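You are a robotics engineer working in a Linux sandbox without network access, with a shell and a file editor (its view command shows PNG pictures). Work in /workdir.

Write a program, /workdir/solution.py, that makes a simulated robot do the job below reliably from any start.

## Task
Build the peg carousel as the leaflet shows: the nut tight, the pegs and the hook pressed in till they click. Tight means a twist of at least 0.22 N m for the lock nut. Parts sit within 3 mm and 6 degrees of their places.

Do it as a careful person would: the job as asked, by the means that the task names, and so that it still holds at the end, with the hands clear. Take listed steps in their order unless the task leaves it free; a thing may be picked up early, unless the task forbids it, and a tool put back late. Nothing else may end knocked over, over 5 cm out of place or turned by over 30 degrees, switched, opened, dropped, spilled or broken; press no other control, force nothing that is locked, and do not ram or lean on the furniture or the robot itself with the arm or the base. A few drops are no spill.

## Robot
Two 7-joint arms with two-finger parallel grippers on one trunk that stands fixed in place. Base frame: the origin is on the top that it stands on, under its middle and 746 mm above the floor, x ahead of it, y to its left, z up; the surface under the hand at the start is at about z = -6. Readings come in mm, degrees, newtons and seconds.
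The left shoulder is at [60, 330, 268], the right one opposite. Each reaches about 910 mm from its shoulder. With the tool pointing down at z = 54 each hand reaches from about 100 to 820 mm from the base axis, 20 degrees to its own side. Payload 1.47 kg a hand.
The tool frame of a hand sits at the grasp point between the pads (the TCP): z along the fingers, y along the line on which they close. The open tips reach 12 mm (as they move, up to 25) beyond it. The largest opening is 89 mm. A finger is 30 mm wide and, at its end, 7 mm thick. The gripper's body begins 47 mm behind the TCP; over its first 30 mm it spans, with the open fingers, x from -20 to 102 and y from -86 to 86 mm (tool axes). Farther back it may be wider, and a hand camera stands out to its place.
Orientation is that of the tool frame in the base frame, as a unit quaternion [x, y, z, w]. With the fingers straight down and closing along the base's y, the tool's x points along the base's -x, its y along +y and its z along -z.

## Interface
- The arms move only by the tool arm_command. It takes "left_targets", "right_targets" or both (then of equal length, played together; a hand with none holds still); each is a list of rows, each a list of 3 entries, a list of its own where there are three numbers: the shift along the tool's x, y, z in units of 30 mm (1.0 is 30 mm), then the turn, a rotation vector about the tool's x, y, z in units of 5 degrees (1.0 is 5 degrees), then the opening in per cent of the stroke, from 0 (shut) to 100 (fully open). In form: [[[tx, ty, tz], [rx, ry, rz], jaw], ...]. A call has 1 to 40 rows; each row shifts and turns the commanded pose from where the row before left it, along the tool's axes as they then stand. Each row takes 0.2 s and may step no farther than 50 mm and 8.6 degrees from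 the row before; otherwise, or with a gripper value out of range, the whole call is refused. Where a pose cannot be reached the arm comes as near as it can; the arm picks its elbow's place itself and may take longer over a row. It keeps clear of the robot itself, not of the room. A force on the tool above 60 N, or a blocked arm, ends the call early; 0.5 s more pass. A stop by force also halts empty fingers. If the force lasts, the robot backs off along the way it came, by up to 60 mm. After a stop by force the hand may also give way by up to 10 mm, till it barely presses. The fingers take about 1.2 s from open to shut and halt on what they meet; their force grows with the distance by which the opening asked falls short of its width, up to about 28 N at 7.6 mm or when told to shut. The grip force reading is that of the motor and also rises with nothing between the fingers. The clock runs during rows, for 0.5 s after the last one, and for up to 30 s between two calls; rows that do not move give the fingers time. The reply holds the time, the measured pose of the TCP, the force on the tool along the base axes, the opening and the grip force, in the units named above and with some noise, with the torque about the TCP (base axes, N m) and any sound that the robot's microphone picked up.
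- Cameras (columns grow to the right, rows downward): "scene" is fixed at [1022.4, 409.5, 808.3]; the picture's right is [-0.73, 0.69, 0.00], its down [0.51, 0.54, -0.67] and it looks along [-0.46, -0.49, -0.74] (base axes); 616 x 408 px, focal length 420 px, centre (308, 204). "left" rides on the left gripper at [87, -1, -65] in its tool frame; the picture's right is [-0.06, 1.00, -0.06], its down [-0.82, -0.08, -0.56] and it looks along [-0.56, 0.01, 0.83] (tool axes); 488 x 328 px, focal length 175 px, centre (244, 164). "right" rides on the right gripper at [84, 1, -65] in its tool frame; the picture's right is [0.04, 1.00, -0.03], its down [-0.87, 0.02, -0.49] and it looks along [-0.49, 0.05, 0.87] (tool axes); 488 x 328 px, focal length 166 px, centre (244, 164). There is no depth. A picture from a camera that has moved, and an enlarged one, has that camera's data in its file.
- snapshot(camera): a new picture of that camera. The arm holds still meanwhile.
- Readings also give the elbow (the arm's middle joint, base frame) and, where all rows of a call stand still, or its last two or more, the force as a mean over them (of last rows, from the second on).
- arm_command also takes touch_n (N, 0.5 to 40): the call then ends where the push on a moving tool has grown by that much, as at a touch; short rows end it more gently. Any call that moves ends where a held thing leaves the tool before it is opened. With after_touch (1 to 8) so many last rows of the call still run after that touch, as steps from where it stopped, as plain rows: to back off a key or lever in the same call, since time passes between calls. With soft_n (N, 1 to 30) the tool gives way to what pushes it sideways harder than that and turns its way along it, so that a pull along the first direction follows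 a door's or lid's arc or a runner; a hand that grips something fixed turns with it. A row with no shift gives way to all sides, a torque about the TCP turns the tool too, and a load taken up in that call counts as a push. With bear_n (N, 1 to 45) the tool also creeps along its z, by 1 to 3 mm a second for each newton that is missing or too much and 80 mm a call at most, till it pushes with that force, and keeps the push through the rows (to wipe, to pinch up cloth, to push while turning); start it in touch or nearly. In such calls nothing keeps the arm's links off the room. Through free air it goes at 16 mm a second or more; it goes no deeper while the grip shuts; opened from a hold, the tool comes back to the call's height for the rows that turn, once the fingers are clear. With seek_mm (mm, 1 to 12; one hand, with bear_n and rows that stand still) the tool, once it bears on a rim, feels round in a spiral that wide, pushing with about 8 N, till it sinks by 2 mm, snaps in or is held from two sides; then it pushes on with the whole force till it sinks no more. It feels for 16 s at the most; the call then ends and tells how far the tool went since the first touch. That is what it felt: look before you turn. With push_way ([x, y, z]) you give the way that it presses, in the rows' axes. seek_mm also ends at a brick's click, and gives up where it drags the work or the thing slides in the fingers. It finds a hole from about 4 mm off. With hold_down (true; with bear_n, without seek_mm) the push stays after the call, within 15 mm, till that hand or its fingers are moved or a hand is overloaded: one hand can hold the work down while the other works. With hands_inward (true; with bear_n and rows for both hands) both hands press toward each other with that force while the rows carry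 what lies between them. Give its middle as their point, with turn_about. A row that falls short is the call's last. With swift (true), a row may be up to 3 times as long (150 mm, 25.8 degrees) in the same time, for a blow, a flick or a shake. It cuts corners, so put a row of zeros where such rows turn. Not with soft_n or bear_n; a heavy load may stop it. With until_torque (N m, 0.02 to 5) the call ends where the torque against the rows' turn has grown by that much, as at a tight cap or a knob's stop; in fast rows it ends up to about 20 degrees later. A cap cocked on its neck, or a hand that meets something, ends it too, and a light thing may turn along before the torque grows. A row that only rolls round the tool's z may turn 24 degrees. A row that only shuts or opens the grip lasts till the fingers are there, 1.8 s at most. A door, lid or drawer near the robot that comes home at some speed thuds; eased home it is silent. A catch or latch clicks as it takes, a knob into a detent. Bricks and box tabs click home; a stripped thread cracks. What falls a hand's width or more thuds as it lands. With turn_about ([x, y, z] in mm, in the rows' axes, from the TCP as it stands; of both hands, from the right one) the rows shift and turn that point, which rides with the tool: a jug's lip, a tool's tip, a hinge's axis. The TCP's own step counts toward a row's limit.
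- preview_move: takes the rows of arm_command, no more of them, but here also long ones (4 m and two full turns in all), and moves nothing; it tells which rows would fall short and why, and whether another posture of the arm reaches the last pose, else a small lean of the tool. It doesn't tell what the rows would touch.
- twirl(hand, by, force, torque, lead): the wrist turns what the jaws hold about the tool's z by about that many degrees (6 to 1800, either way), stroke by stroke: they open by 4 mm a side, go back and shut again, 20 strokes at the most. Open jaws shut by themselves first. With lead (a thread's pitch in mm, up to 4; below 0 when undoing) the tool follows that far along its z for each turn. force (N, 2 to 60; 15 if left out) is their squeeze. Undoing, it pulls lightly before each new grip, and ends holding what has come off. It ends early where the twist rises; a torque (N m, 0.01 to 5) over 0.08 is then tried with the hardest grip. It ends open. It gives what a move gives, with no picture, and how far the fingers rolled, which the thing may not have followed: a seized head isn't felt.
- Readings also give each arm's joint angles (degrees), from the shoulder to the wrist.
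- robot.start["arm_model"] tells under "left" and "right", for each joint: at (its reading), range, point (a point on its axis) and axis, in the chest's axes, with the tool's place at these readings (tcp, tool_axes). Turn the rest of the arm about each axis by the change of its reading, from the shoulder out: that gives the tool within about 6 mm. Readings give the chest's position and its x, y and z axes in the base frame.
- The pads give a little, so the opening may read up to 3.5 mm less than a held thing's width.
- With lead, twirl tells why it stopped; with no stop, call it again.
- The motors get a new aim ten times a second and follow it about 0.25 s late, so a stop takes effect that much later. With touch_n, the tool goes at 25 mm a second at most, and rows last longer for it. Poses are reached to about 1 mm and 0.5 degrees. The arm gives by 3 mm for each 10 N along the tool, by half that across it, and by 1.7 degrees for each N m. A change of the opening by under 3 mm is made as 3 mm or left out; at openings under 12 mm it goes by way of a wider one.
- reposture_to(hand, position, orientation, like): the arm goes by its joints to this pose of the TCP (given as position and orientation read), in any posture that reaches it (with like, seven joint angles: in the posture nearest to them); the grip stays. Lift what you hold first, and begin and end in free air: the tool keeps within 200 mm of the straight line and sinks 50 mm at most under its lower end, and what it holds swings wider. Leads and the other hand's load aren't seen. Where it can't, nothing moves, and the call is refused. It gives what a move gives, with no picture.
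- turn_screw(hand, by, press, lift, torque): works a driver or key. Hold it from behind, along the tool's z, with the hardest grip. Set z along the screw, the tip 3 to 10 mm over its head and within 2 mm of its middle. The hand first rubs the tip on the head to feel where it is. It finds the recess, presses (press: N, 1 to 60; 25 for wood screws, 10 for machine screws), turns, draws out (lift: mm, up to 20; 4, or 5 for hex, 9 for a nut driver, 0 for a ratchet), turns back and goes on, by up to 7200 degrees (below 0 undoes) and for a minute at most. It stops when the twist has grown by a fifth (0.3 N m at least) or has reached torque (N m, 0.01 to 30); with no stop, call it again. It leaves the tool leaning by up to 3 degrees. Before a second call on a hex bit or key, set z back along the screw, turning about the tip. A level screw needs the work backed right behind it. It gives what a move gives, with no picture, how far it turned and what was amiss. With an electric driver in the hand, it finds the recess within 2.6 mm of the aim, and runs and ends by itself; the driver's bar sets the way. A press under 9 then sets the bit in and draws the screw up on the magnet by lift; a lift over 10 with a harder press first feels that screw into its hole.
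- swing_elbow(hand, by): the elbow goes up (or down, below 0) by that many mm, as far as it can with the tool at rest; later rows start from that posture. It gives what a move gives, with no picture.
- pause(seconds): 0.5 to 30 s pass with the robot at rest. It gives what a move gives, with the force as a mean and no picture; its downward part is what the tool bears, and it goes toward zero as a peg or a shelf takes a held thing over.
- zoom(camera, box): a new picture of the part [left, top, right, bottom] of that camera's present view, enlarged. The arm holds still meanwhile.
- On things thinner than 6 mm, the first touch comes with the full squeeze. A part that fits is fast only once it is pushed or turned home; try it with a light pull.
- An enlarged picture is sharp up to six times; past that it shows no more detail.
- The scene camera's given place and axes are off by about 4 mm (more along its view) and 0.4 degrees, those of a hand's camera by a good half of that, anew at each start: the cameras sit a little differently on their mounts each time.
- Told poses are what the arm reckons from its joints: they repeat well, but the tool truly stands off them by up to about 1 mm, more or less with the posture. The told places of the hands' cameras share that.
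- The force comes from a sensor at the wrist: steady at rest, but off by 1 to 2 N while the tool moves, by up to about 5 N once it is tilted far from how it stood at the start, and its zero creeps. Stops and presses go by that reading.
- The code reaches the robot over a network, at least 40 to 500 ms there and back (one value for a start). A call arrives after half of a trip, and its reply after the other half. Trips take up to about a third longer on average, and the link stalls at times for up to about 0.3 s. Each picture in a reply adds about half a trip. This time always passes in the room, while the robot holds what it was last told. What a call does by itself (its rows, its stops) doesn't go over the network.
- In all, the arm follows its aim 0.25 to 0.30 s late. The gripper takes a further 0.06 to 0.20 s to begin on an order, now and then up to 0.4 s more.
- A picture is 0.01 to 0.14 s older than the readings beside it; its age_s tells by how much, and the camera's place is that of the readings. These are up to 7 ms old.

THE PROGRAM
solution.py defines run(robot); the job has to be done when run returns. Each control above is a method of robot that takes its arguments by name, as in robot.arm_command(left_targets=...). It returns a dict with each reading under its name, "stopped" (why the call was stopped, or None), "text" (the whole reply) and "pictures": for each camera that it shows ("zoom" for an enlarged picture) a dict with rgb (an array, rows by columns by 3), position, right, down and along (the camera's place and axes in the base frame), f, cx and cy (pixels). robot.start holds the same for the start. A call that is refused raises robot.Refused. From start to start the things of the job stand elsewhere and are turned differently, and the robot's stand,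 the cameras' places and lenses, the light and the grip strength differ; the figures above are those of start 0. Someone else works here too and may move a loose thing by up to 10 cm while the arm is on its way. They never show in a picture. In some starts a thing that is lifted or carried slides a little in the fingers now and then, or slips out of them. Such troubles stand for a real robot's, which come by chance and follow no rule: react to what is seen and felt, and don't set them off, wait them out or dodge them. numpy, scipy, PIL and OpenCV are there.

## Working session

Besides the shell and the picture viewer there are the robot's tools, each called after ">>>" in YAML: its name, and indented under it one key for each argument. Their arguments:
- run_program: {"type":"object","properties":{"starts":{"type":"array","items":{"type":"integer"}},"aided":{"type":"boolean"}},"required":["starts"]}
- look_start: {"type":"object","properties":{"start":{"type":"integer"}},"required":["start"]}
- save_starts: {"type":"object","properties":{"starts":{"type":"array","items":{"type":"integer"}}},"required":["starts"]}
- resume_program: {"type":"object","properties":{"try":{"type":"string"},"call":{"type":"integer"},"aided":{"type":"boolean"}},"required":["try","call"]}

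Start 0 reads:
time: 0.0
left_position: [341.1, 192.3, 361.3]
left_orientation: [0.0, 1.0, -0.001, 0.001]
left_contact_force: [0.0, 0.0, 0.0]
left_torque: [0.0, 0.0, 0.0]
left_gripper_width: 88.8
left_gripper_force: 0.1
left_joint angles: [51.0, -33.6, -17.3, 123.8, -9.5, 88.5, -143.3]
left_elbow: [-3.9, 433.0, 539.9]
right_position: [359.8, -154.8, 332.1]
right_orientation: [-0.001, 1.0, -0.001, 0.001]
right_contact_force: [0.0, 0.0, 0.0]
right_torque: [0.0, 0.0, 0.0]
right_gripper_width: 88.8
right_gripper_force: 0.0
right_joint angles: [61.5, -28.7, -23.8, 124.2, -11.4, 82.5, -138.4]
right_elbow: [31.8, -426.9, 548.1]
chest position: [0.1, 0.1, 267.9]
chest axes: [[1.0, 0.0, 0.0], [0.0, 1.0, 0.0], [0.0, 0.0, 1.0]]
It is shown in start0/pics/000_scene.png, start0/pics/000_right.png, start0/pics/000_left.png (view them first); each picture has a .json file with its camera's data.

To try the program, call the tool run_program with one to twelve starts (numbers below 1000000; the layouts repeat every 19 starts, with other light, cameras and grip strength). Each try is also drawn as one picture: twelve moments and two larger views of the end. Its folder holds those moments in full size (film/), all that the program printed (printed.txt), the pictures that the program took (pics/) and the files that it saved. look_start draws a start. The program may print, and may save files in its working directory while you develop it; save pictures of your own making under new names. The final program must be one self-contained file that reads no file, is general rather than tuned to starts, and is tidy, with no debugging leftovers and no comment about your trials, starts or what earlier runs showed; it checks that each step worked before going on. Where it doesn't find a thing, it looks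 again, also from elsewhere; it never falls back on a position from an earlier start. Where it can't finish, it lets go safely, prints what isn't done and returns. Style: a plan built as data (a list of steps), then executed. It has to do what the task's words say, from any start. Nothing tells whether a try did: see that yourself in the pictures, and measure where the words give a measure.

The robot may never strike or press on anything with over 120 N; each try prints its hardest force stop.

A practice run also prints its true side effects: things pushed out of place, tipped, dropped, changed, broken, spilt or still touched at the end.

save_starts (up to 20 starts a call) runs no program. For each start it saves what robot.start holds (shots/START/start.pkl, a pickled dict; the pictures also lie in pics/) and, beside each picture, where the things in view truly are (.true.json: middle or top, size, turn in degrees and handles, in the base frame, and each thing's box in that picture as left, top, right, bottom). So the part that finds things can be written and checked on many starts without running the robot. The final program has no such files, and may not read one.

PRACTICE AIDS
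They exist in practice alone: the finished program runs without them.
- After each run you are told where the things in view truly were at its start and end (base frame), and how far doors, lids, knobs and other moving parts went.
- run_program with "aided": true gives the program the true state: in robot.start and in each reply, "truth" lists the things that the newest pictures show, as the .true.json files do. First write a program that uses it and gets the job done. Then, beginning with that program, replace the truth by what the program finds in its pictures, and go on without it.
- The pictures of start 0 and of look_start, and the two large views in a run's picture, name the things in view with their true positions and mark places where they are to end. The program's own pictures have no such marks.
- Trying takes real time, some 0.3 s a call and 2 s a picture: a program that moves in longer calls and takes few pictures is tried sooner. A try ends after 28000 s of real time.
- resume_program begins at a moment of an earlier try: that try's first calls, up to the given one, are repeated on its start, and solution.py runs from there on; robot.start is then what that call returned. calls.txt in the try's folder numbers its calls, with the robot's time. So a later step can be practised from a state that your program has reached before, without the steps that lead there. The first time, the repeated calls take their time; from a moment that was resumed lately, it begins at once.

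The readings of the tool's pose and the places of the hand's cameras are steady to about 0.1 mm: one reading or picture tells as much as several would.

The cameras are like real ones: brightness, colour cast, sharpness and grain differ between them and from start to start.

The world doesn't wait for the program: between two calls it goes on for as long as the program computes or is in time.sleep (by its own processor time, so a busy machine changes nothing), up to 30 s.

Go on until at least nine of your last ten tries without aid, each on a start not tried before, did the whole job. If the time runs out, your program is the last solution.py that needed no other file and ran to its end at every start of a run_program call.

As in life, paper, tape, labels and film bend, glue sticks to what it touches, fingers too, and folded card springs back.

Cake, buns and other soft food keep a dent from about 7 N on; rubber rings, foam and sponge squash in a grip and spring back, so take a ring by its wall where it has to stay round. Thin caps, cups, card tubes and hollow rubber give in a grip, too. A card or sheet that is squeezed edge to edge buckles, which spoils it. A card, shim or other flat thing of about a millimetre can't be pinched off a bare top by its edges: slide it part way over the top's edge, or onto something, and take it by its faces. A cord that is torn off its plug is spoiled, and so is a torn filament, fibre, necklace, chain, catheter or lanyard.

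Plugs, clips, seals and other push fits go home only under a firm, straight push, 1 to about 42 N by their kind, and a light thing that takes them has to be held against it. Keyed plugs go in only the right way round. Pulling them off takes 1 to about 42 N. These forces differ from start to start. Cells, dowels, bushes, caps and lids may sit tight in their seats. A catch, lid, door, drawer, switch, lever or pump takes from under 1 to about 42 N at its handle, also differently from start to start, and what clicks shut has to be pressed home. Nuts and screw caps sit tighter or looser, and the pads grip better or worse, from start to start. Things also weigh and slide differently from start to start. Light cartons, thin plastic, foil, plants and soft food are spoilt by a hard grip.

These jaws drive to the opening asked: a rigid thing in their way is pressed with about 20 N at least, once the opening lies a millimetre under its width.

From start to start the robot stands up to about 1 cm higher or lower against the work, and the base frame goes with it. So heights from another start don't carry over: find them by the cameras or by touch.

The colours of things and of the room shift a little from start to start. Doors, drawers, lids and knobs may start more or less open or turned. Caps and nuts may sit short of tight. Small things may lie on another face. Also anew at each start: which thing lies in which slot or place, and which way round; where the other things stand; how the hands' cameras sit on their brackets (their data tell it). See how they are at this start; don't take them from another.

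```bash
cd /workdir; ls -laR . | head -50; cat start0/pics/*.json; nproc; python3 -c "import cv2, scipy, numpy; print(cv2.__version__, scipy.__version__, numpy.__version__)"
```

```text
.:
total 16
drwxr-xr-x  4 agent agent 4096 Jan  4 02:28 .
drwxr-xr-x 22 root  root  4096 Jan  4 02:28 ..
drwxr-xr-x  2 agent agent 4096 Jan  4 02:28 pics
drwxr-xr-x  3 agent agent 4096 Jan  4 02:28 start0

./pics:
total 8
drwxr-xr-x 2 agent agent 4096 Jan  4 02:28 .
drwxr-xr-x 4 agent agent 4096 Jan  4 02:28 ..

./start0:
total 12
drwxr-xr-x 3 agent agent 4096 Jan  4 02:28 .
drwxr-xr-x 4 agent agent 4096 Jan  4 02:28 ..
drwxr-xr-x 2 agent agent 4096 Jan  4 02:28 pics

./start0/pics:
total 1004
drwxr-xr-x 2 agent agent   4096 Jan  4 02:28 .
drwxr-xr-x 3 agent agent   4096 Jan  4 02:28 ..
-rw-r--r-- 1 agent agent    193 Jan  1  1970 000_left.json
-rw-r--r-- 1 agent agent 266753 Jan  1  1970 000_left.png
-rw-r--r-- 1 agent agent    196 Jan  1  1970 000_right.json
-rw-r--r-- 1 agent agent 253508 Jan  1  1970 000_right.png
-rw-r--r-- 1 agent agent    195 Jan  1  1970 000_scene.json
-rw-r--r-- 1 agent agent 482240 Jan  1  1970 000_scene.png
{"position": [253.2, 193.2, 425.6], "right": [0.063, 0.9964, 0.057], "down": [0.8238, -0.0842, 0.5605], "along": [0.5633, 0.0116, -0.8262], "f": 175.2, "cx": 244.0, "cy": 164.0, "age_s": 0.085}{"position": [276.4, -153.8, 397.6], "right": [-0.0447, 0.9985, 0.0322], "down": [0.8686, 0.0229, 0.4949], "along": [0.4935, 0.0501, -0.8683], "f": 165.8, "cx": 244.0, "cy": 164.0, "age_s": 0.088}{"position": [1022.4, 409.5, 808.3], "right": [-0.7259, 0.6878, 0.0], "down": [0.5104, 0.5387, -0.6703], "along": [-0.461, -0.4866, -0.7421], "f": 419.6, "cx": 308.0, "cy": 204.0, "age_s": 0.104}2
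4.12.0 1.16.1 2.3.5
```

View /workdir/start0/pics/000_scene.png

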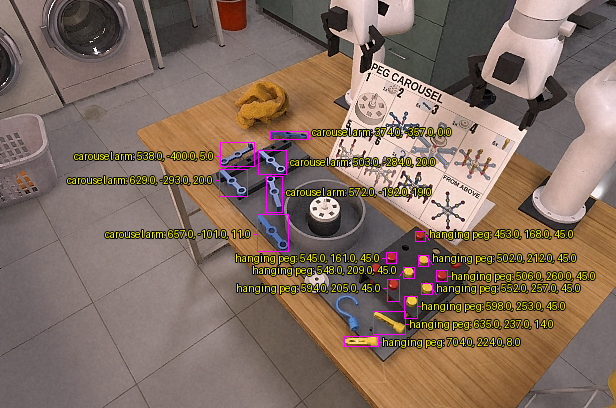

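View /workdir/start0/pics/000_right.png

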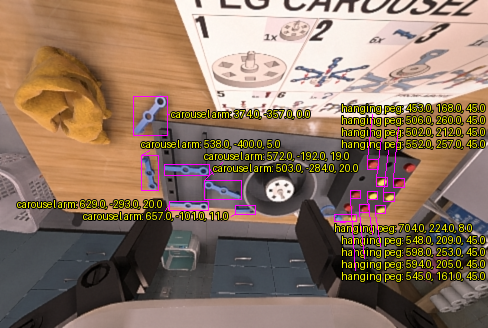

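View /workdir/start0/pics/000_left.png

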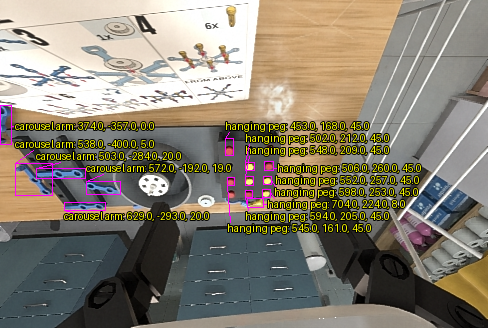

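>>> save_starts:
  starts: [0,1,2,3,4,5,6,7,8,9,10,11,12,13,14,15,16,17,18]

```text
shots/0: start.pkl, pics/000_scene.true.json, pics/000_right.true.json, pics/000_left.true.json
shots/1: start.pkl, pics/000_scene.true.json, pics/000_right.true.json, pics/000_left.true.json
shots/2: start.pkl, pics/000_scene.true.json, pics/000_right.true.json, pics/000_left.true.json
shots/3: start.pkl, pics/000_scene.true.json, pics/000_right.true.json, pics/000_left.true.json
shots/4: start.pkl, pics/000_scene.true.json, pics/000_right.true.json, pics/000_left.true.json
shots/5: start.pkl, pics/000_scene.true.json, pics/000_right.true.json, pics/000_left.true.json
shots/6: start.pkl, pics/000_scene.true.json, pics/000_right.true.json, pics/000_left.true.json
shots/7: start.pkl, pics/000_scene.true.json, pics/000_right.true.json, pics/000_left.true.json
shots/8: start.pkl, pics/000_scene.true.json, pics/000_right.true.json, pics/000_left.true.json
shots/9: start.pkl, pics/000_scene.true.json, pics/000_right.true.json, pics/000_left.true.json
shots/10: start.pkl, pics/000_scene.true.json, pics/000_right.true.json, pics/000_left.true.json
shots/11: start.pkl, pics/000_scene.true.json, pics/000_right.true.json, pics/000_left.true.json
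shots/12: start.pkl, pics/000_scene.true.json, pics/000_right.true.json, pics/000_left.true.json
shots/13: start.pkl, pics/000_scene.true.json, pics/000_right.true.json, pics/000_left.true.json
shots/14: start.pkl, pics/000_scene.true.json, pics/000_right.true.json, pics/000_left.true.json
shots/15: start.pkl, pics/000_scene.true.json, pics/000_right.true.json, pics/000_left.true.json
shots/16: start.pkl, pics/000_scene.true.json, pics/000_right.true.json, pics/000_left.true.json
shots/17: start.pkl, pics/000_scene.true.json, pics/000_right.true.json, pics/000_left.true.json
shots/18: start.pkl, pics/000_scene.true.json, pics/000_right.true.json, pics/000_left.true.json
```

>>> look_start:
  start: 1

```text
time: 0.0
left_position: [356.9, 161.3, 347.5]
left_orientation: [0.0, 1.0, 0.0, 0.0]
left_contact_force: [0.0, 0.0, 0.0]
left_torque: [0.0, 0.0, 0.0]
left_gripper_width: 88.8
left_gripper_force: 0.0
left_joint angles: [59.1, -29.1, -22.1, 122.3, -10.5, 85.1, -139.5]
left_elbow: [26.0, 426.1, 548.1]
right_position: [433.6, -329.5, 357.2]
right_orientation: [0.0, 1.0, 0.0, 0.0]
right_contact_force: [0.0, 0.0, 0.0]
right_torque: [0.0, 0.0, 0.0]
right_gripper_width: 88.8
right_gripper_force: 0.1
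right_joint angles: [90.2, -54.4, -52.4, 112.0, -41.6, 104.1, -139.0]
right_elbow: [102.1, -549.9, 464.0]
chest position: [0.0, 0.2, 268.2]
chest axes: [[1.0, 0.0, 0.0], [0.0, 1.0, 0.0], [0.0, 0.0, 1.0]]
pictures: runs/002_start1/pics/000_scene.png, runs/002_start1/pics/000_right.png, runs/002_start1/pics/000_left.png
```

```bash
cd /workdir; ls -R shots/0; cat shots/0/pics/000_scene.true.json; python3 -c "
import pickle
d=pickle.load(open('shots/0/start.pkl','rb'))
for k,v in d.items():
    if k!='pictures': print(k, v)
for k,v in d['pictures'].items(): print(k, {a:(b if a!='rgb' else b.shape) for a,b in v.items()})
"
```

```text
shots/0:
pics
start.pkl

shots/0/pics:
000_left.json
000_left.png
000_left.true.json
000_right.json
000_right.png
000_right.true.json
000_scene.json
000_scene.png
000_scene.true.json
{"time_s": 0.0, "things": [{"name": "carousel arm", "centre": [629.0, -293.0, 20.0], "size": [111.0, 25.0, 23.0], "yaw": 86.0, "tilt": 0, "foot_top_z": [9.0, 32.0], "box": [219, 169, 247, 196]}, {"name": "carousel arm", "centre": [657.0, -101.0, 11.0], "size": [111.0, 25.0, 23.0], "yaw": 84.0, "tilt": 8, "foot_top_z": [-9.0, 30.0], "box": [257, 214, 288, 251]}, {"name": "carousel arm", "centre": [572.0, -192.0, 19.0], "size": [111.0, 25.0, 23.0], "yaw": -118.0, "tilt": 2, "foot_top_z": [6.0, 32.0], "box": [266, 176, 282, 212]}, {"name": "carousel arm", "centre": [503.0, -284.0, 20.0], "size": [111.0, 25.0, 23.0], "yaw": 86.0, "tilt": 0, "foot_top_z": [9.0, 32.0], "box": [258, 150, 286, 174]}, {"name": "carousel arm", "centre": [374.0, -357.0, 0.0], "size": [111.0, 25.0, 23.0], "yaw": 136.0, "tilt": 17, "foot_top_z": [-22.0, 21.0], "box": [270, 131, 308, 139]}, {"name": "carousel arm", "centre": [538.0, -400.0, 5.0], "size": [111.0, 25.0, 23.0], "yaw": -3.0, "tilt":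 180, "foot_top_z": [-6.0, 17.0], "box": [220, 142, 254, 166]}, {"name": "hanging peg", "centre": [704.0, 224.0, 8.0], "size": [20.0, 20.0, 66.0], "yaw": 49.0, "tilt": 71, "foot_top_z": [-15.0, 32.0], "box": [344, 336, 378, 346]}, {"name": "hanging peg", "centre": [548.0, 209.0, 45.0], "size": [20.0, 20.0, 66.0], "yaw": 79.0, "tilt": 0, "foot_top_z": [12.0, 78.0], "box": [403, 267, 414, 278]}, {"name": "hanging peg", "centre": [635.0, 237.0, 14.0], "size": [20.0, 20.0, 66.0], "yaw": -80.0, "tilt": 85, "foot_top_z": [1.0, 26.0], "box": [373, 311, 405, 334]}, {"name": "hanging peg", "centre": [552.0, 257.0, 45.0], "size": [20.0, 20.0, 66.0], "yaw": 139.0, "tilt": 0, "foot_top_z": [12.0, 78.0], "box": [421, 283, 432, 294]}, {"name": "hanging peg", "centre": [598.0, 253.0, 45.0], "size": [20.0, 20.0, 66.0], "yaw": 70.0, "tilt": 0, "foot_top_z": [12.0, 78.0], "box": [404, 296, 417, 318]}, {"name": "hanging peg", "centre": [502.0, 212.0, 45.0], "size": [20.0, 20.0, 66.0], "yaw": 84.0, "tilt": 0, "foot_top_z": [12.0, 78.0], "box": [418, 255, 428, 266]}, {"name": "hanging peg", "centre": [506.0, 260.0, 45.0], "size": [20.0, 20.0, 66.0], "yaw": -81.0, "tilt": 0, "foot_top_z": [12.0, 78.0], "box": [436, 270, 447, 281]}, {"name": "hanging peg", "centre": [453.0, 168.0, 45.0], "size": [20.0, 20.0, 66.0], "yaw": 89.0, "tilt": 0, "foot_top_z": [12.0, 78.0], "box": [415, 231, 425, 241]}, {"name": "hanging peg", "centre": [594.0, 205.0, 45.0], "size": [20.0, 20.0, 66.0], "yaw": 45.0, "tilt": 0, "foot_top_z": [12.0, 78.0], "box": [387, 279, 399, 301]}, {"name": "hanging peg", "centre": [545.0, 161.0, 45.0], "size": [20.0, 20.0, 66.0], "yaw": -171.0, "tilt": 0, "foot_top_z": [12.0, 78.0], "box": [386, 252, 396, 263]}]}stopped None
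text time: 0.0
left_position: [341.1, 192.3, 361.3]
left_orientation: [0.0, 1.0, -0.001, 0.001]
left_contact_force: [0.0, 0.0, 0.0]
left_torque: [0.0, 0.0, 0.0]
left_gripper_width: 88.8
left_gripper_force: 0.1
left_joint angles: [51.0, -33.6, -17.3, 123.8, -9.5, 88.5, -143.3]
left_elbow: [-3.9, 433.0, 539.9]
right_position: [359.8, -154.8, 332.1]
right_orientation: [-0.001, 1.0, -0.001, 0.001]
right_contact_force: [0.0, 0.0, 0.0]
right_torque: [0.0, 0.0, 0.0]
right_gripper_width: 88.8
right_gripper_force: 0.0
right_joint angles: [61.5, -28.7, -23.8, 124.2, -11.4, 82.5, -138.4]
right_elbow: [31.8, -426.9, 548.1]
chest position: [0.1, 0.1, 267.9]
chest axes: [[1.0, 0.0, 0.0], [0.0, 1.0, 0.0], [0.0, 0.0, 1.0]]
time 0.0
left_position [341.1, 192.3, 361.3]
left_orientation [0.0, 1.0, -0.001, 0.001]
left_contact_force [0.0, 0.0, 0.0]
left_torque [0.0, 0.0, 0.0]
left_gripper_width 88.8
left_gripper_force 0.1
left_joint angles [51.0, -33.6, -17.3, 123.8, -9.5, 88.5, -143.3]
left_elbow [-3.9, 433.0, 539.9]
right_position [359.8, -154.8, 332.1]
right_orientation [-0.001, 1.0, -0.001, 0.001]
right_contact_force [0.0, 0.0, 0.0]
right_torque [0.0, 0.0, 0.0]
right_gripper_width 88.8
right_gripper_force 0.0
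right_joint angles [61.5, -28.7, -23.8, 124.2, -11.4, 82.5, -138.4]
right_elbow [31.8, -426.9, 548.1]
chest position [0.1, 0.1, 267.9]
chest axes [[1.0, 0.0, 0.0], [0.0, 1.0, 0.0], [0.0, 0.0, 1.0]]
arm_model {'left': {'at': [51.02, -33.62, -17.31, 123.82, -9.47, 88.51, -143.27], 'range': [[-175.0, 175.0], [-116.0, 118.0], [-175.0, 175.0], [-3.0, 181.0], [-175.0, 175.0], [-95.0, 178.0], [-175.0, 175.0]], 'point': [[60.0, 330.0, 0.0], [60.0, 330.0, 0.0], [-42.0, 456.1, 244.0], [-3.6, 433.5, 271.8], [280.0, 238.0, 339.9], [280.0, 238.0, 339.9], [341.0, 192.4, 243.0]], 'axis': [[0.0, 0.0, -1.0], [0.7774, 0.629, 0.0], [0.3482, -0.4304, -0.8328], [0.5863, 0.7932, -0.1647], [-0.8015, 0.5975, 0.0243], [0.5977, 0.8017, -0.0002], [-0.0012, 0.0011, 1.0]], 'slides': [False, False, False, False, False, False, False], 'tcp': [341.2, 192.3, 93.2], 'tool_axes': [[-1.0, -0.0005, -0.0012], [-0.0005, 1.0, -0.0011], [0.0012, -0.0011, -1.0]]}, 'right': {'at': [61.47, -28.66, -23.83, 124.17, -11.42, 82.5, -138.36], 'range': [[-175.0, 175.0], [-116.0, 118.0], [-175.0, 175.0], [-3.0, 181.0], [-175.0, 175.0], [-95.0, 178.0], [-175.0, 175.0]], 'point': [[60.0, -330.0, 0.0], [60.0, -330.0, 0.0], [-7.1, -453.5, 257.1], [31.6, -426.6, 280.2], [302.4, -205.1, 311.1], [302.4, -205.1, 311.1], [359.3, -154.6, 214.1]], 'axis': [[0.0, 0.0, 1.0], [-0.8785, 0.4777, 0.0], [-0.2291, -0.4214, 0.8775], [-0.6344, 0.7484, 0.1937], [0.7395, 0.6605, -0.1298], [-0.6664, 0.7456, -0.0026], [0.0023, -0.0014, -1.0]], 'slides': [False, False, False, False, False, False, False], 'tcp': [359.6, -154.8, 64.3], 'tool_axes': [[-1.0, -0.0026, -0.0023], [-0.0026, 1.0, -0.0014], [0.0023, -0.0014, -1.0]]}}
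scene {'position': array([1022.4,  409.5,  808.3]), 'right': array([-0.7259,  0.6878,  0.    ]), 'down': array([ 0.5104,  0.5387, -0.6703]), 'along': array([-0.461 , -0.4866, -0.7421]), 'f': 419.6, 'cx': 308.0, 'cy': 204.0, 'age_s': 0.104, 'rgb': (408, 616, 3)}
right {'position': array([ 276.4, -153.8,  397.6]), 'right': array([-0.0447,  0.9985,  0.0322]), 'down': array([0.8686, 0.0229, 0.4949]), 'along': array([ 0.4935,  0.0501, -0.8683]), 'f': 165.8, 'cx': 244.0, 'cy': 164.0, 'age_s': 0.088, 'rgb': (328, 488, 3)}
left {'position': array([253.2, 193.2, 425.6]), 'right': array([0.063 , 0.9964, 0.057 ]), 'down': array([ 0.8238, -0.0842,  0.5605]), 'along': array([ 0.5633,  0.0116, -0.8262]), 'f': 175.2, 'cx': 244.0, 'cy': 164.0, 'age_s': 0.085, 'rgb': (328, 488, 3)}
```

View /workdir/runs/002_start1/pics/000_scene.png

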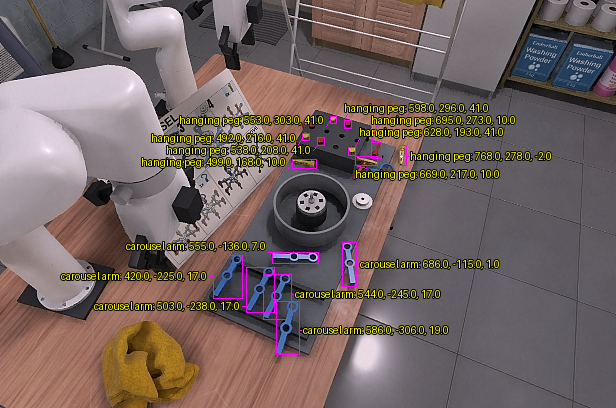

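```bash
cd /workdir; mkdir -p tmp; cat > tmp/mont.py <<'E'
from PIL import Image
for j,rng in enumerate([range(0,6),range(6,12),range(12,19)]):
    rng=list(rng)
    M=Image.new('RGB',(616*3,408*((len(rng)+2)//3)))
    for i,s in enumerate(rng):
        M.paste(Image.open(f'shots/{s}/pics/000_scene.png'),(616*(i%3),408*(i//3)))
    M.save(f'tmp/m{j}.png')
E
python3 tmp/mont.py
cat > solution.py <<'E'
def run(robot):
    print(dir(robot))
    for box in ([330,55,530,235],[350,60,450,140],[410,90,510,170],[335,105,435,185],[400,150,500,230],[440,110,530,185],[275,170,375,260],[295,255,395,350],[370,220,470,320],[210,125,320,210]):
        r=robot.zoom(camera='scene',box=box)
        print(r['text'], r['pictures']['zoom']['rgb'].shape)
E
for s in $(seq 0 18); do cat shots/$s/pics/000_scene.json; echo; done
```

```text
{"position": [1022.4, 409.5, 808.3], "right": [-0.7259, 0.6878, 0.0], "down": [0.5104, 0.5387, -0.6703], "along": [-0.461, -0.4866, -0.7421], "f": 419.6, "cx": 308.0, "cy": 204.0, "age_s": 0.104}
{"position": [697.3, -591.8, 874.5], "right": [0.9702, 0.2423, 0.0], "down": [0.1954, -0.7823, -0.5915], "along": [-0.1433, 0.5738, -0.8063], "f": 406.7, "cx": 308.0, "cy": 204.0, "age_s": 0.098}
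{"position": [1102.8, 560.2, 831.5], "right": [-0.6451, 0.7641, 0.0], "down": [0.5418, 0.4574, -0.7052], "along": [-0.5388, -0.4549, -0.709], "f": 546.6, "cx": 308.0, "cy": 204.0, "age_s": 0.107}
{"position": [793.6, 416.7, 902.9], "right": [-0.9296, 0.3686, 0.0], "down": [0.3093, 0.78, -0.544], "along": [-0.2005, -0.5057, -0.8391], "f": 434.0, "cx": 308.0, "cy": 204.0, "age_s": 0.129}
{"position": [827.9, 499.6, 831.1], "right": [-0.9311, 0.3648, 0.0], "down": [0.2867, 0.7318, -0.6183], "along": [-0.2256, -0.5757, -0.7859], "f": 477.5, "cx": 308.0, "cy": 204.0, "age_s": 0.031}
{"position": [779.2, 422.3, 910.4], "right": [-0.9308, 0.3655, 0.0], "down": [0.3099, 0.7891, -0.5304], "along": [-0.1939, -0.4937, -0.8478], "f": 467.0, "cx": 308.0, "cy": 204.0, "age_s": 0.08}
{"position": [756.2, -664.5, 944.3], "right": [0.9161, 0.4009, 0.0], "down": [0.3346, -0.7645, -0.551], "along": [-0.2209, 0.5047, -0.8345], "f": 410.9, "cx": 308.0, "cy": 204.0, "age_s": 0.117}
{"position": [1112.5, -310.7, 828.5], "right": [0.5721, 0.8202, 0.0], "down": [0.592, -0.413, -0.6921], "along": [-0.5676, 0.396, -0.7218], "f": 394.0, "cx": 308.0, "cy": 204.0, "age_s": 0.034}
{"position": [853.9, 390.7, 915.8], "right": [-0.8469, 0.5318, 0.0], "down": [0.4559, 0.726, -0.5148], "along": [-0.2738, -0.436, -0.8573], "f": 471.0, "cx": 308.0, "cy": 204.0, "age_s": 0.04}
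{"position": [932.6, 558.3, 832.7], "right": [-0.8777, 0.4792, 0.0], "down": [0.3677, 0.6734, -0.6413], "along": [-0.3073, -0.5629, -0.7673], "f": 490.5, "cx": 308.0, "cy": 204.0, "age_s": 0.094}
{"position": [681.7, -641.7, 737.8], "right": [0.9876, 0.157, 0.0], "down": [0.1066, -0.6706, -0.7341], "along": [-0.1153, 0.725, -0.679], "f": 448.0, "cx": 308.0, "cy": 204.0, "age_s": 0.04}
{"position": [1024.5, 380.5, 1173.9], "right": [-0.7661, 0.6427, 0.0], "down": [0.5278, 0.6291, -0.5707], "along": [-0.3668, -0.4372, -0.8211], "f": 560.5, "cx": 308.0, "cy": 204.0, "age_s": 0.047}
{"position": [782.9, 458.2, 917.2], "right": [-0.9134, 0.4071, 0.0], "down": [0.3371, 0.7565, -0.5605], "along": [-0.2282, -0.5119, -0.8282], "f": 456.8, "cx": 308.0, "cy": 204.0, "age_s": 0.037}
{"position": [804.5, 631.9, 867.1], "right": [-0.912, 0.4101, 0.0], "down": [0.3135, 0.6972, -0.6447], "along": [-0.2644, -0.5879, -0.7645], "f": 472.5, "cx": 308.0, "cy": 204.0, "age_s": 0.063}
{"position": [1120.3, -414.8, 632.2], "right": [0.6385, 0.7696, 0.0], "down": [0.4286, -0.3556, -0.8306], "along": [-0.6392, 0.5303, -0.5569], "f": 470.4, "cx": 308.0, "cy": 204.0, "age_s": 0.081}
{"position": [870.7, 908.0, 1054.4], "right": [-0.9428, 0.3334, 0.0], "down": [0.2425, 0.6857, -0.6863], "along": [-0.2288, -0.647, -0.7273], "f": 560.5, "cx": 308.0, "cy": 204.0, "age_s": 0.097}
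{"position": [604.3, -759.0, 790.8], "right": [0.9968, 0.08, 0.0], "down": [0.059, -0.7355, -0.675], "along": [-0.054, 0.6728, -0.7378], "f": 386.7, "cx": 308.0, "cy": 204.0, "age_s": 0.109}
{"position": [709.5, -567.4, 882.7], "right": [0.9593, 0.2825, 0.0], "down": [0.2241, -0.761, -0.6089], "along": [-0.172, 0.5841, -0.7933], "f": 427.7, "cx": 308.0, "cy": 204.0, "age_s": 0.099}
{"position": [920.2, 379.0, 890.6], "right": [-0.8141, 0.5807, 0.0], "down": [0.4746, 0.6653, -0.5764], "along": [-0.3347, -0.4692, -0.8172], "f": 468.0, "cx": 308.0, "cy": 204.0, "age_s": 0.051}
```

>>> run_program:
  starts: [0]
  aided: true

```text
start 0: the program ran to its end; ended at 5 s after 10 calls; force stops 0; side effects: none; picture: runs/003_start0/film.png
truly, at the start (base frame, mm): carousel arm middle [629.0, -293.0, 20.0], turned 86.0 degrees; carousel arm middle [657.0, -101.0, 11.0], turned 84.0 degrees; carousel arm middle [572.0, -192.0, 19.0], turned -118.0 degrees; carousel arm middle [503.0, -284.0, 20.0], turned 86.0 degrees; carousel arm middle [374.0, -357.0, 0.0], turned 136.0 degrees; carousel arm middle [538.0, -400.0, 5.0], turned -3.0 degrees; hanging peg middle [704.0, 224.0, 8.0], turned 49.0 degrees; hanging peg middle [548.0, 209.0, 45.0], turned 79.0 degrees; hanging peg middle [635.0, 237.0, 14.0], turned -80.0 degrees; hanging peg middle [552.0, 257.0, 45.0], turned 139.0 degrees; hanging peg middle [598.0, 253.0, 45.0], turned 70.0 degrees; hanging peg middle [502.0, 212.0, 45.0], turned 84.0 degrees; hanging peg middle [506.0, 260.0, 45.0], turned -81.0 degrees; hanging peg middle [453.0, 168.0, 45.0], turned 89.0 degrees; hanging peg middle [594.0, 205.0, 45.0], turned 45.0 degrees; hanging peg middle [545.0, 161.0, 45.0], turned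 -171.0 degrees
truly, at the end (base frame, mm): carousel arm middle [629.0, -293.0, 20.0], turned 86.0 degrees; carousel arm middle [657.0, -101.0, 11.0], turned 84.0 degrees; carousel arm middle [572.0, -192.0, 19.0], turned -118.0 degrees; carousel arm middle [503.0, -284.0, 20.0], turned 86.0 degrees; carousel arm middle [374.0, -357.0, 0.0], turned 136.0 degrees; carousel arm middle [538.0, -400.0, 5.0], turned -3.0 degrees; hanging peg middle [704.0, 224.0, 8.0], turned 49.0 degrees; hanging peg middle [548.0, 209.0, 45.0], turned 79.0 degrees; hanging peg middle [635.0, 237.0, 14.0], turned -80.0 degrees; hanging peg middle [552.0, 257.0, 45.0], turned 139.0 degrees; hanging peg middle [598.0, 253.0, 45.0], turned 70.0 degrees; hanging peg middle [502.0, 212.0, 45.0], turned 84.0 degrees; hanging peg middle [506.0, 260.0, 45.0], turned -81.0 degrees; hanging peg middle [453.0, 168.0, 45.0], turned 89.0 degrees; hanging peg middle [594.0, 205.0, 45.0], turned 45.0 degrees; hanging peg middle [545.0, 161.0, 45.0], turned -171.0 degrees
['Refused', '__class__', '__copy__', '__deepcopy__', '__delattr__', '__dict__', '__dir__', '__doc__', '__eq__', '__firstlineno__', '__format__', '__ge__', '__getattr__', '__getattribute__', '__getstate__', '__gt__', '__hash__', '__init__', '__init_subclass__', '__le__', '__lt__', '__module__', '__ne__', '__new__', '__reduce__', '__reduce_ex__', '__repr__', '__setattr__', '__sizeof__', '__static_attributes__', '__str__', '__subclasshook__', '__weakref__', '_answer', '_n', 'start']
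2.27 times; it has an f, cx and cy of its own (408, 616, 3)
5.10 times; it has an f, cx and cy of its own (408, 616, 3)
5.10 times; it has an f, cx and cy of its own (408, 616, 3)
5.10 times; it has an f, cx and cy of its own (408, 616, 3)
5.10 times; it has an f, cx and cy of its own (408, 616, 3)
5.44 times; it has an f, cx and cy of its own (408, 616, 3)
4.53 times; it has an f, cx and cy of its own (408, 616, 3)
4.30 times; it has an f, cx and cy of its own (408, 616, 3)
4.08 times; it has an f, cx and cy of its own (408, 616, 3)
4.80 times; it has an f, cx and cy of its own (408, 616, 3)
```

View /workdir/tmp/m0.png

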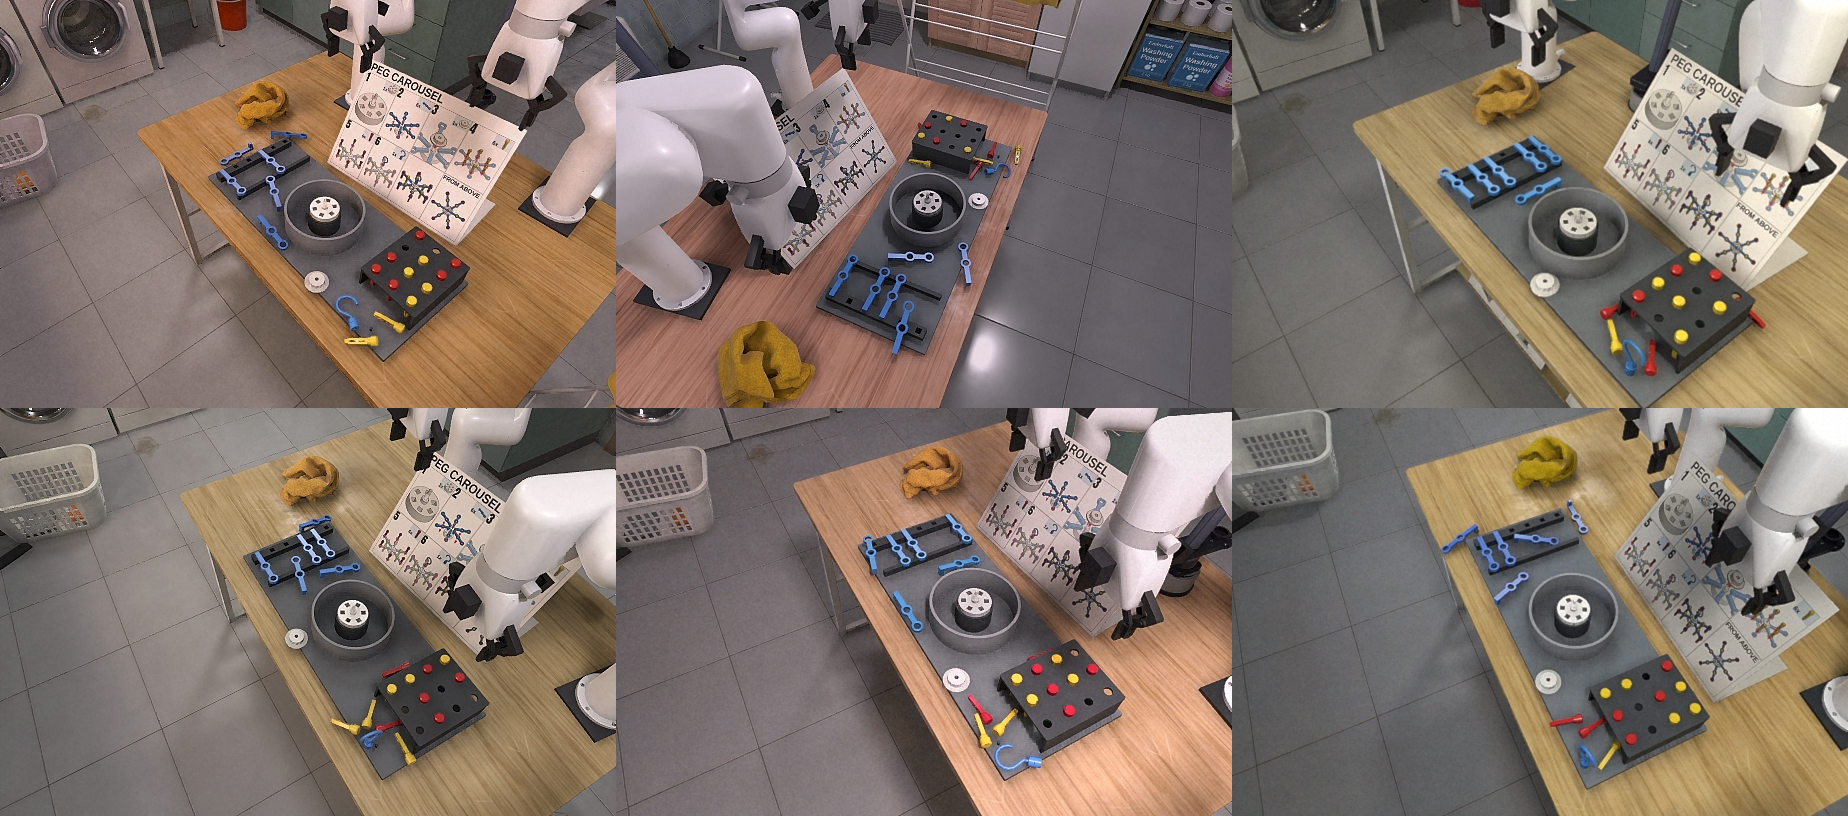

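View /workdir/tmp/m1.png

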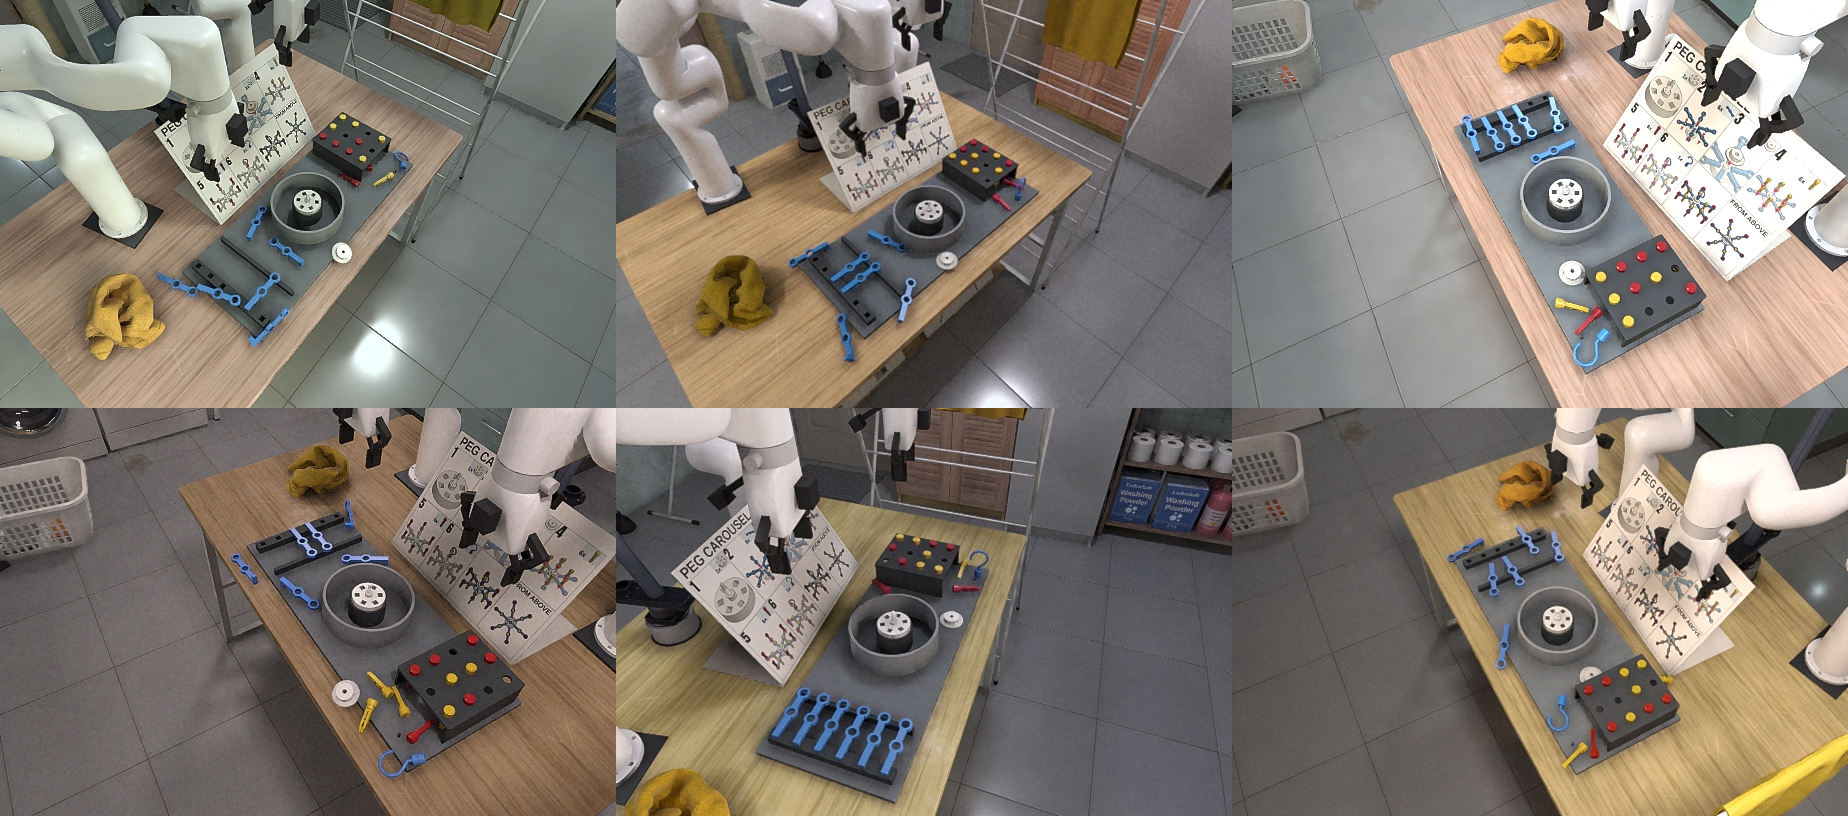

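View /workdir/tmp/m2.png

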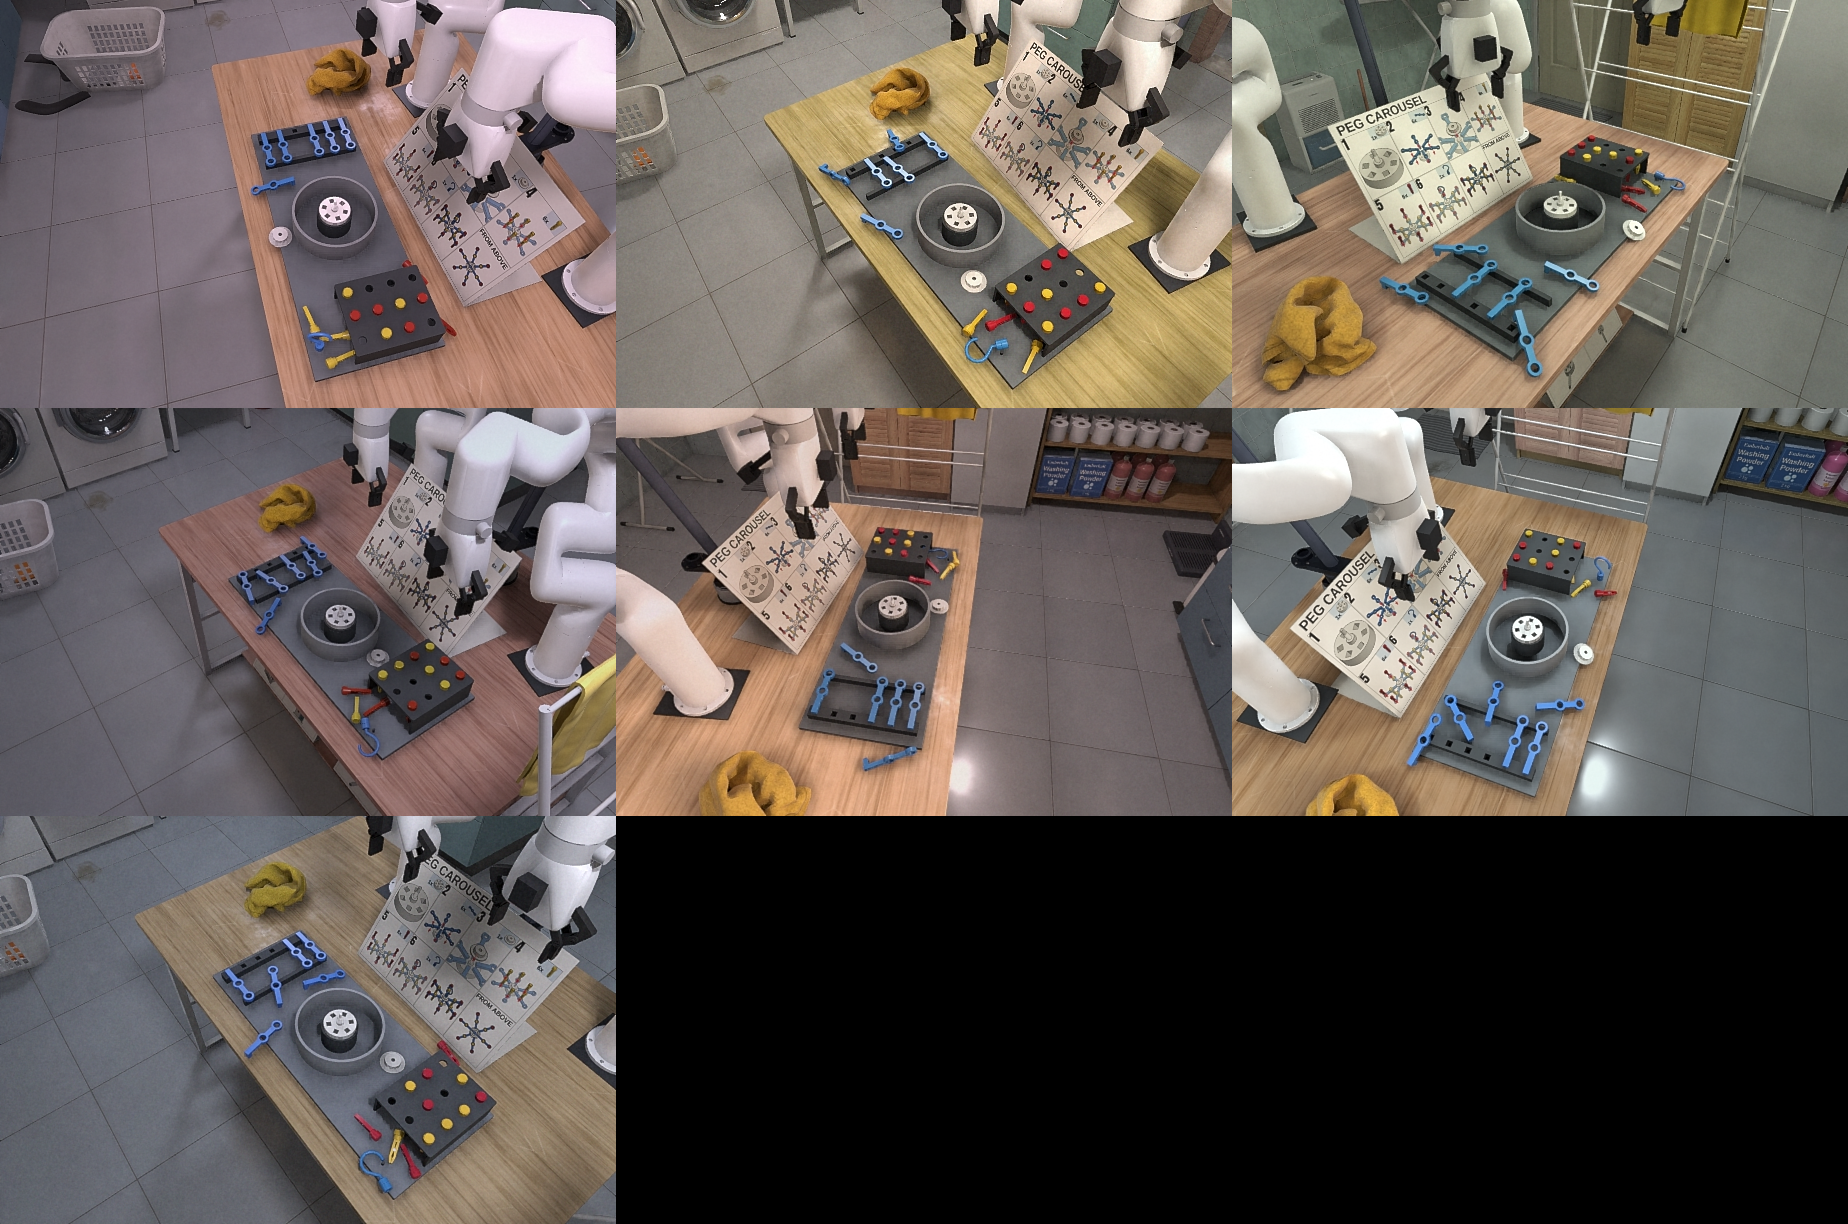

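```bash
cd /workdir; ls runs/003_start0 runs/003_start0/pics; cat runs/003_start0/calls.txt; cat > tmp/mm.py <<'E'
import sys
from PIL import Image
out=sys.argv[1]; n=int(sys.argv[2]); fs=sys.argv[3:]
ims=[Image.open(f).convert('RGB') for f in fs]
w=max(i.width for i in ims);h=max(i.height for i in ims)
M=Image.new('RGB',(w*n,h*((len(ims)+n-1)//n)))
for i,m in enumerate(ims): M.paste(m,(w*(i%n),h*(i//n)))
M.save(out)
E
ls runs/003_start0/pics/*zoom*.png | head -6 | xargs python3 tmp/mm.py tmp/a.png 3;  ls runs/003_start0/pics/*zoom*.png | tail -4 | xargs python3 tmp/mm.py tmp/b.png 2
```

```text
runs/003_start0:
calls.txt
film
film.png
pics
printed.txt
solution.py

runs/003_start0/pics:
000_left.json
000_left.png
000_right.json
000_right.png
000_scene.json
000_scene.png
001_zoom.json
001_zoom.png
002_zoom.json
002_zoom.png
003_zoom.json
003_zoom.png
004_zoom.json
004_zoom.png
005_zoom.json
005_zoom.png
006_zoom.json
006_zoom.png
007_zoom.json
007_zoom.png
008_zoom.json
008_zoom.png
009_zoom.json
009_zoom.png
010_zoom.json
010_zoom.png
1 0.2 s zoom
2 0.6 s zoom
3 1.1 s zoom
4 1.5 s zoom
5 1.9 s zoom
6 2.4 s zoom
7 2.8 s zoom
8 3.3 s zoom
9 3.8 s zoom
10 4.2 s zoom
```

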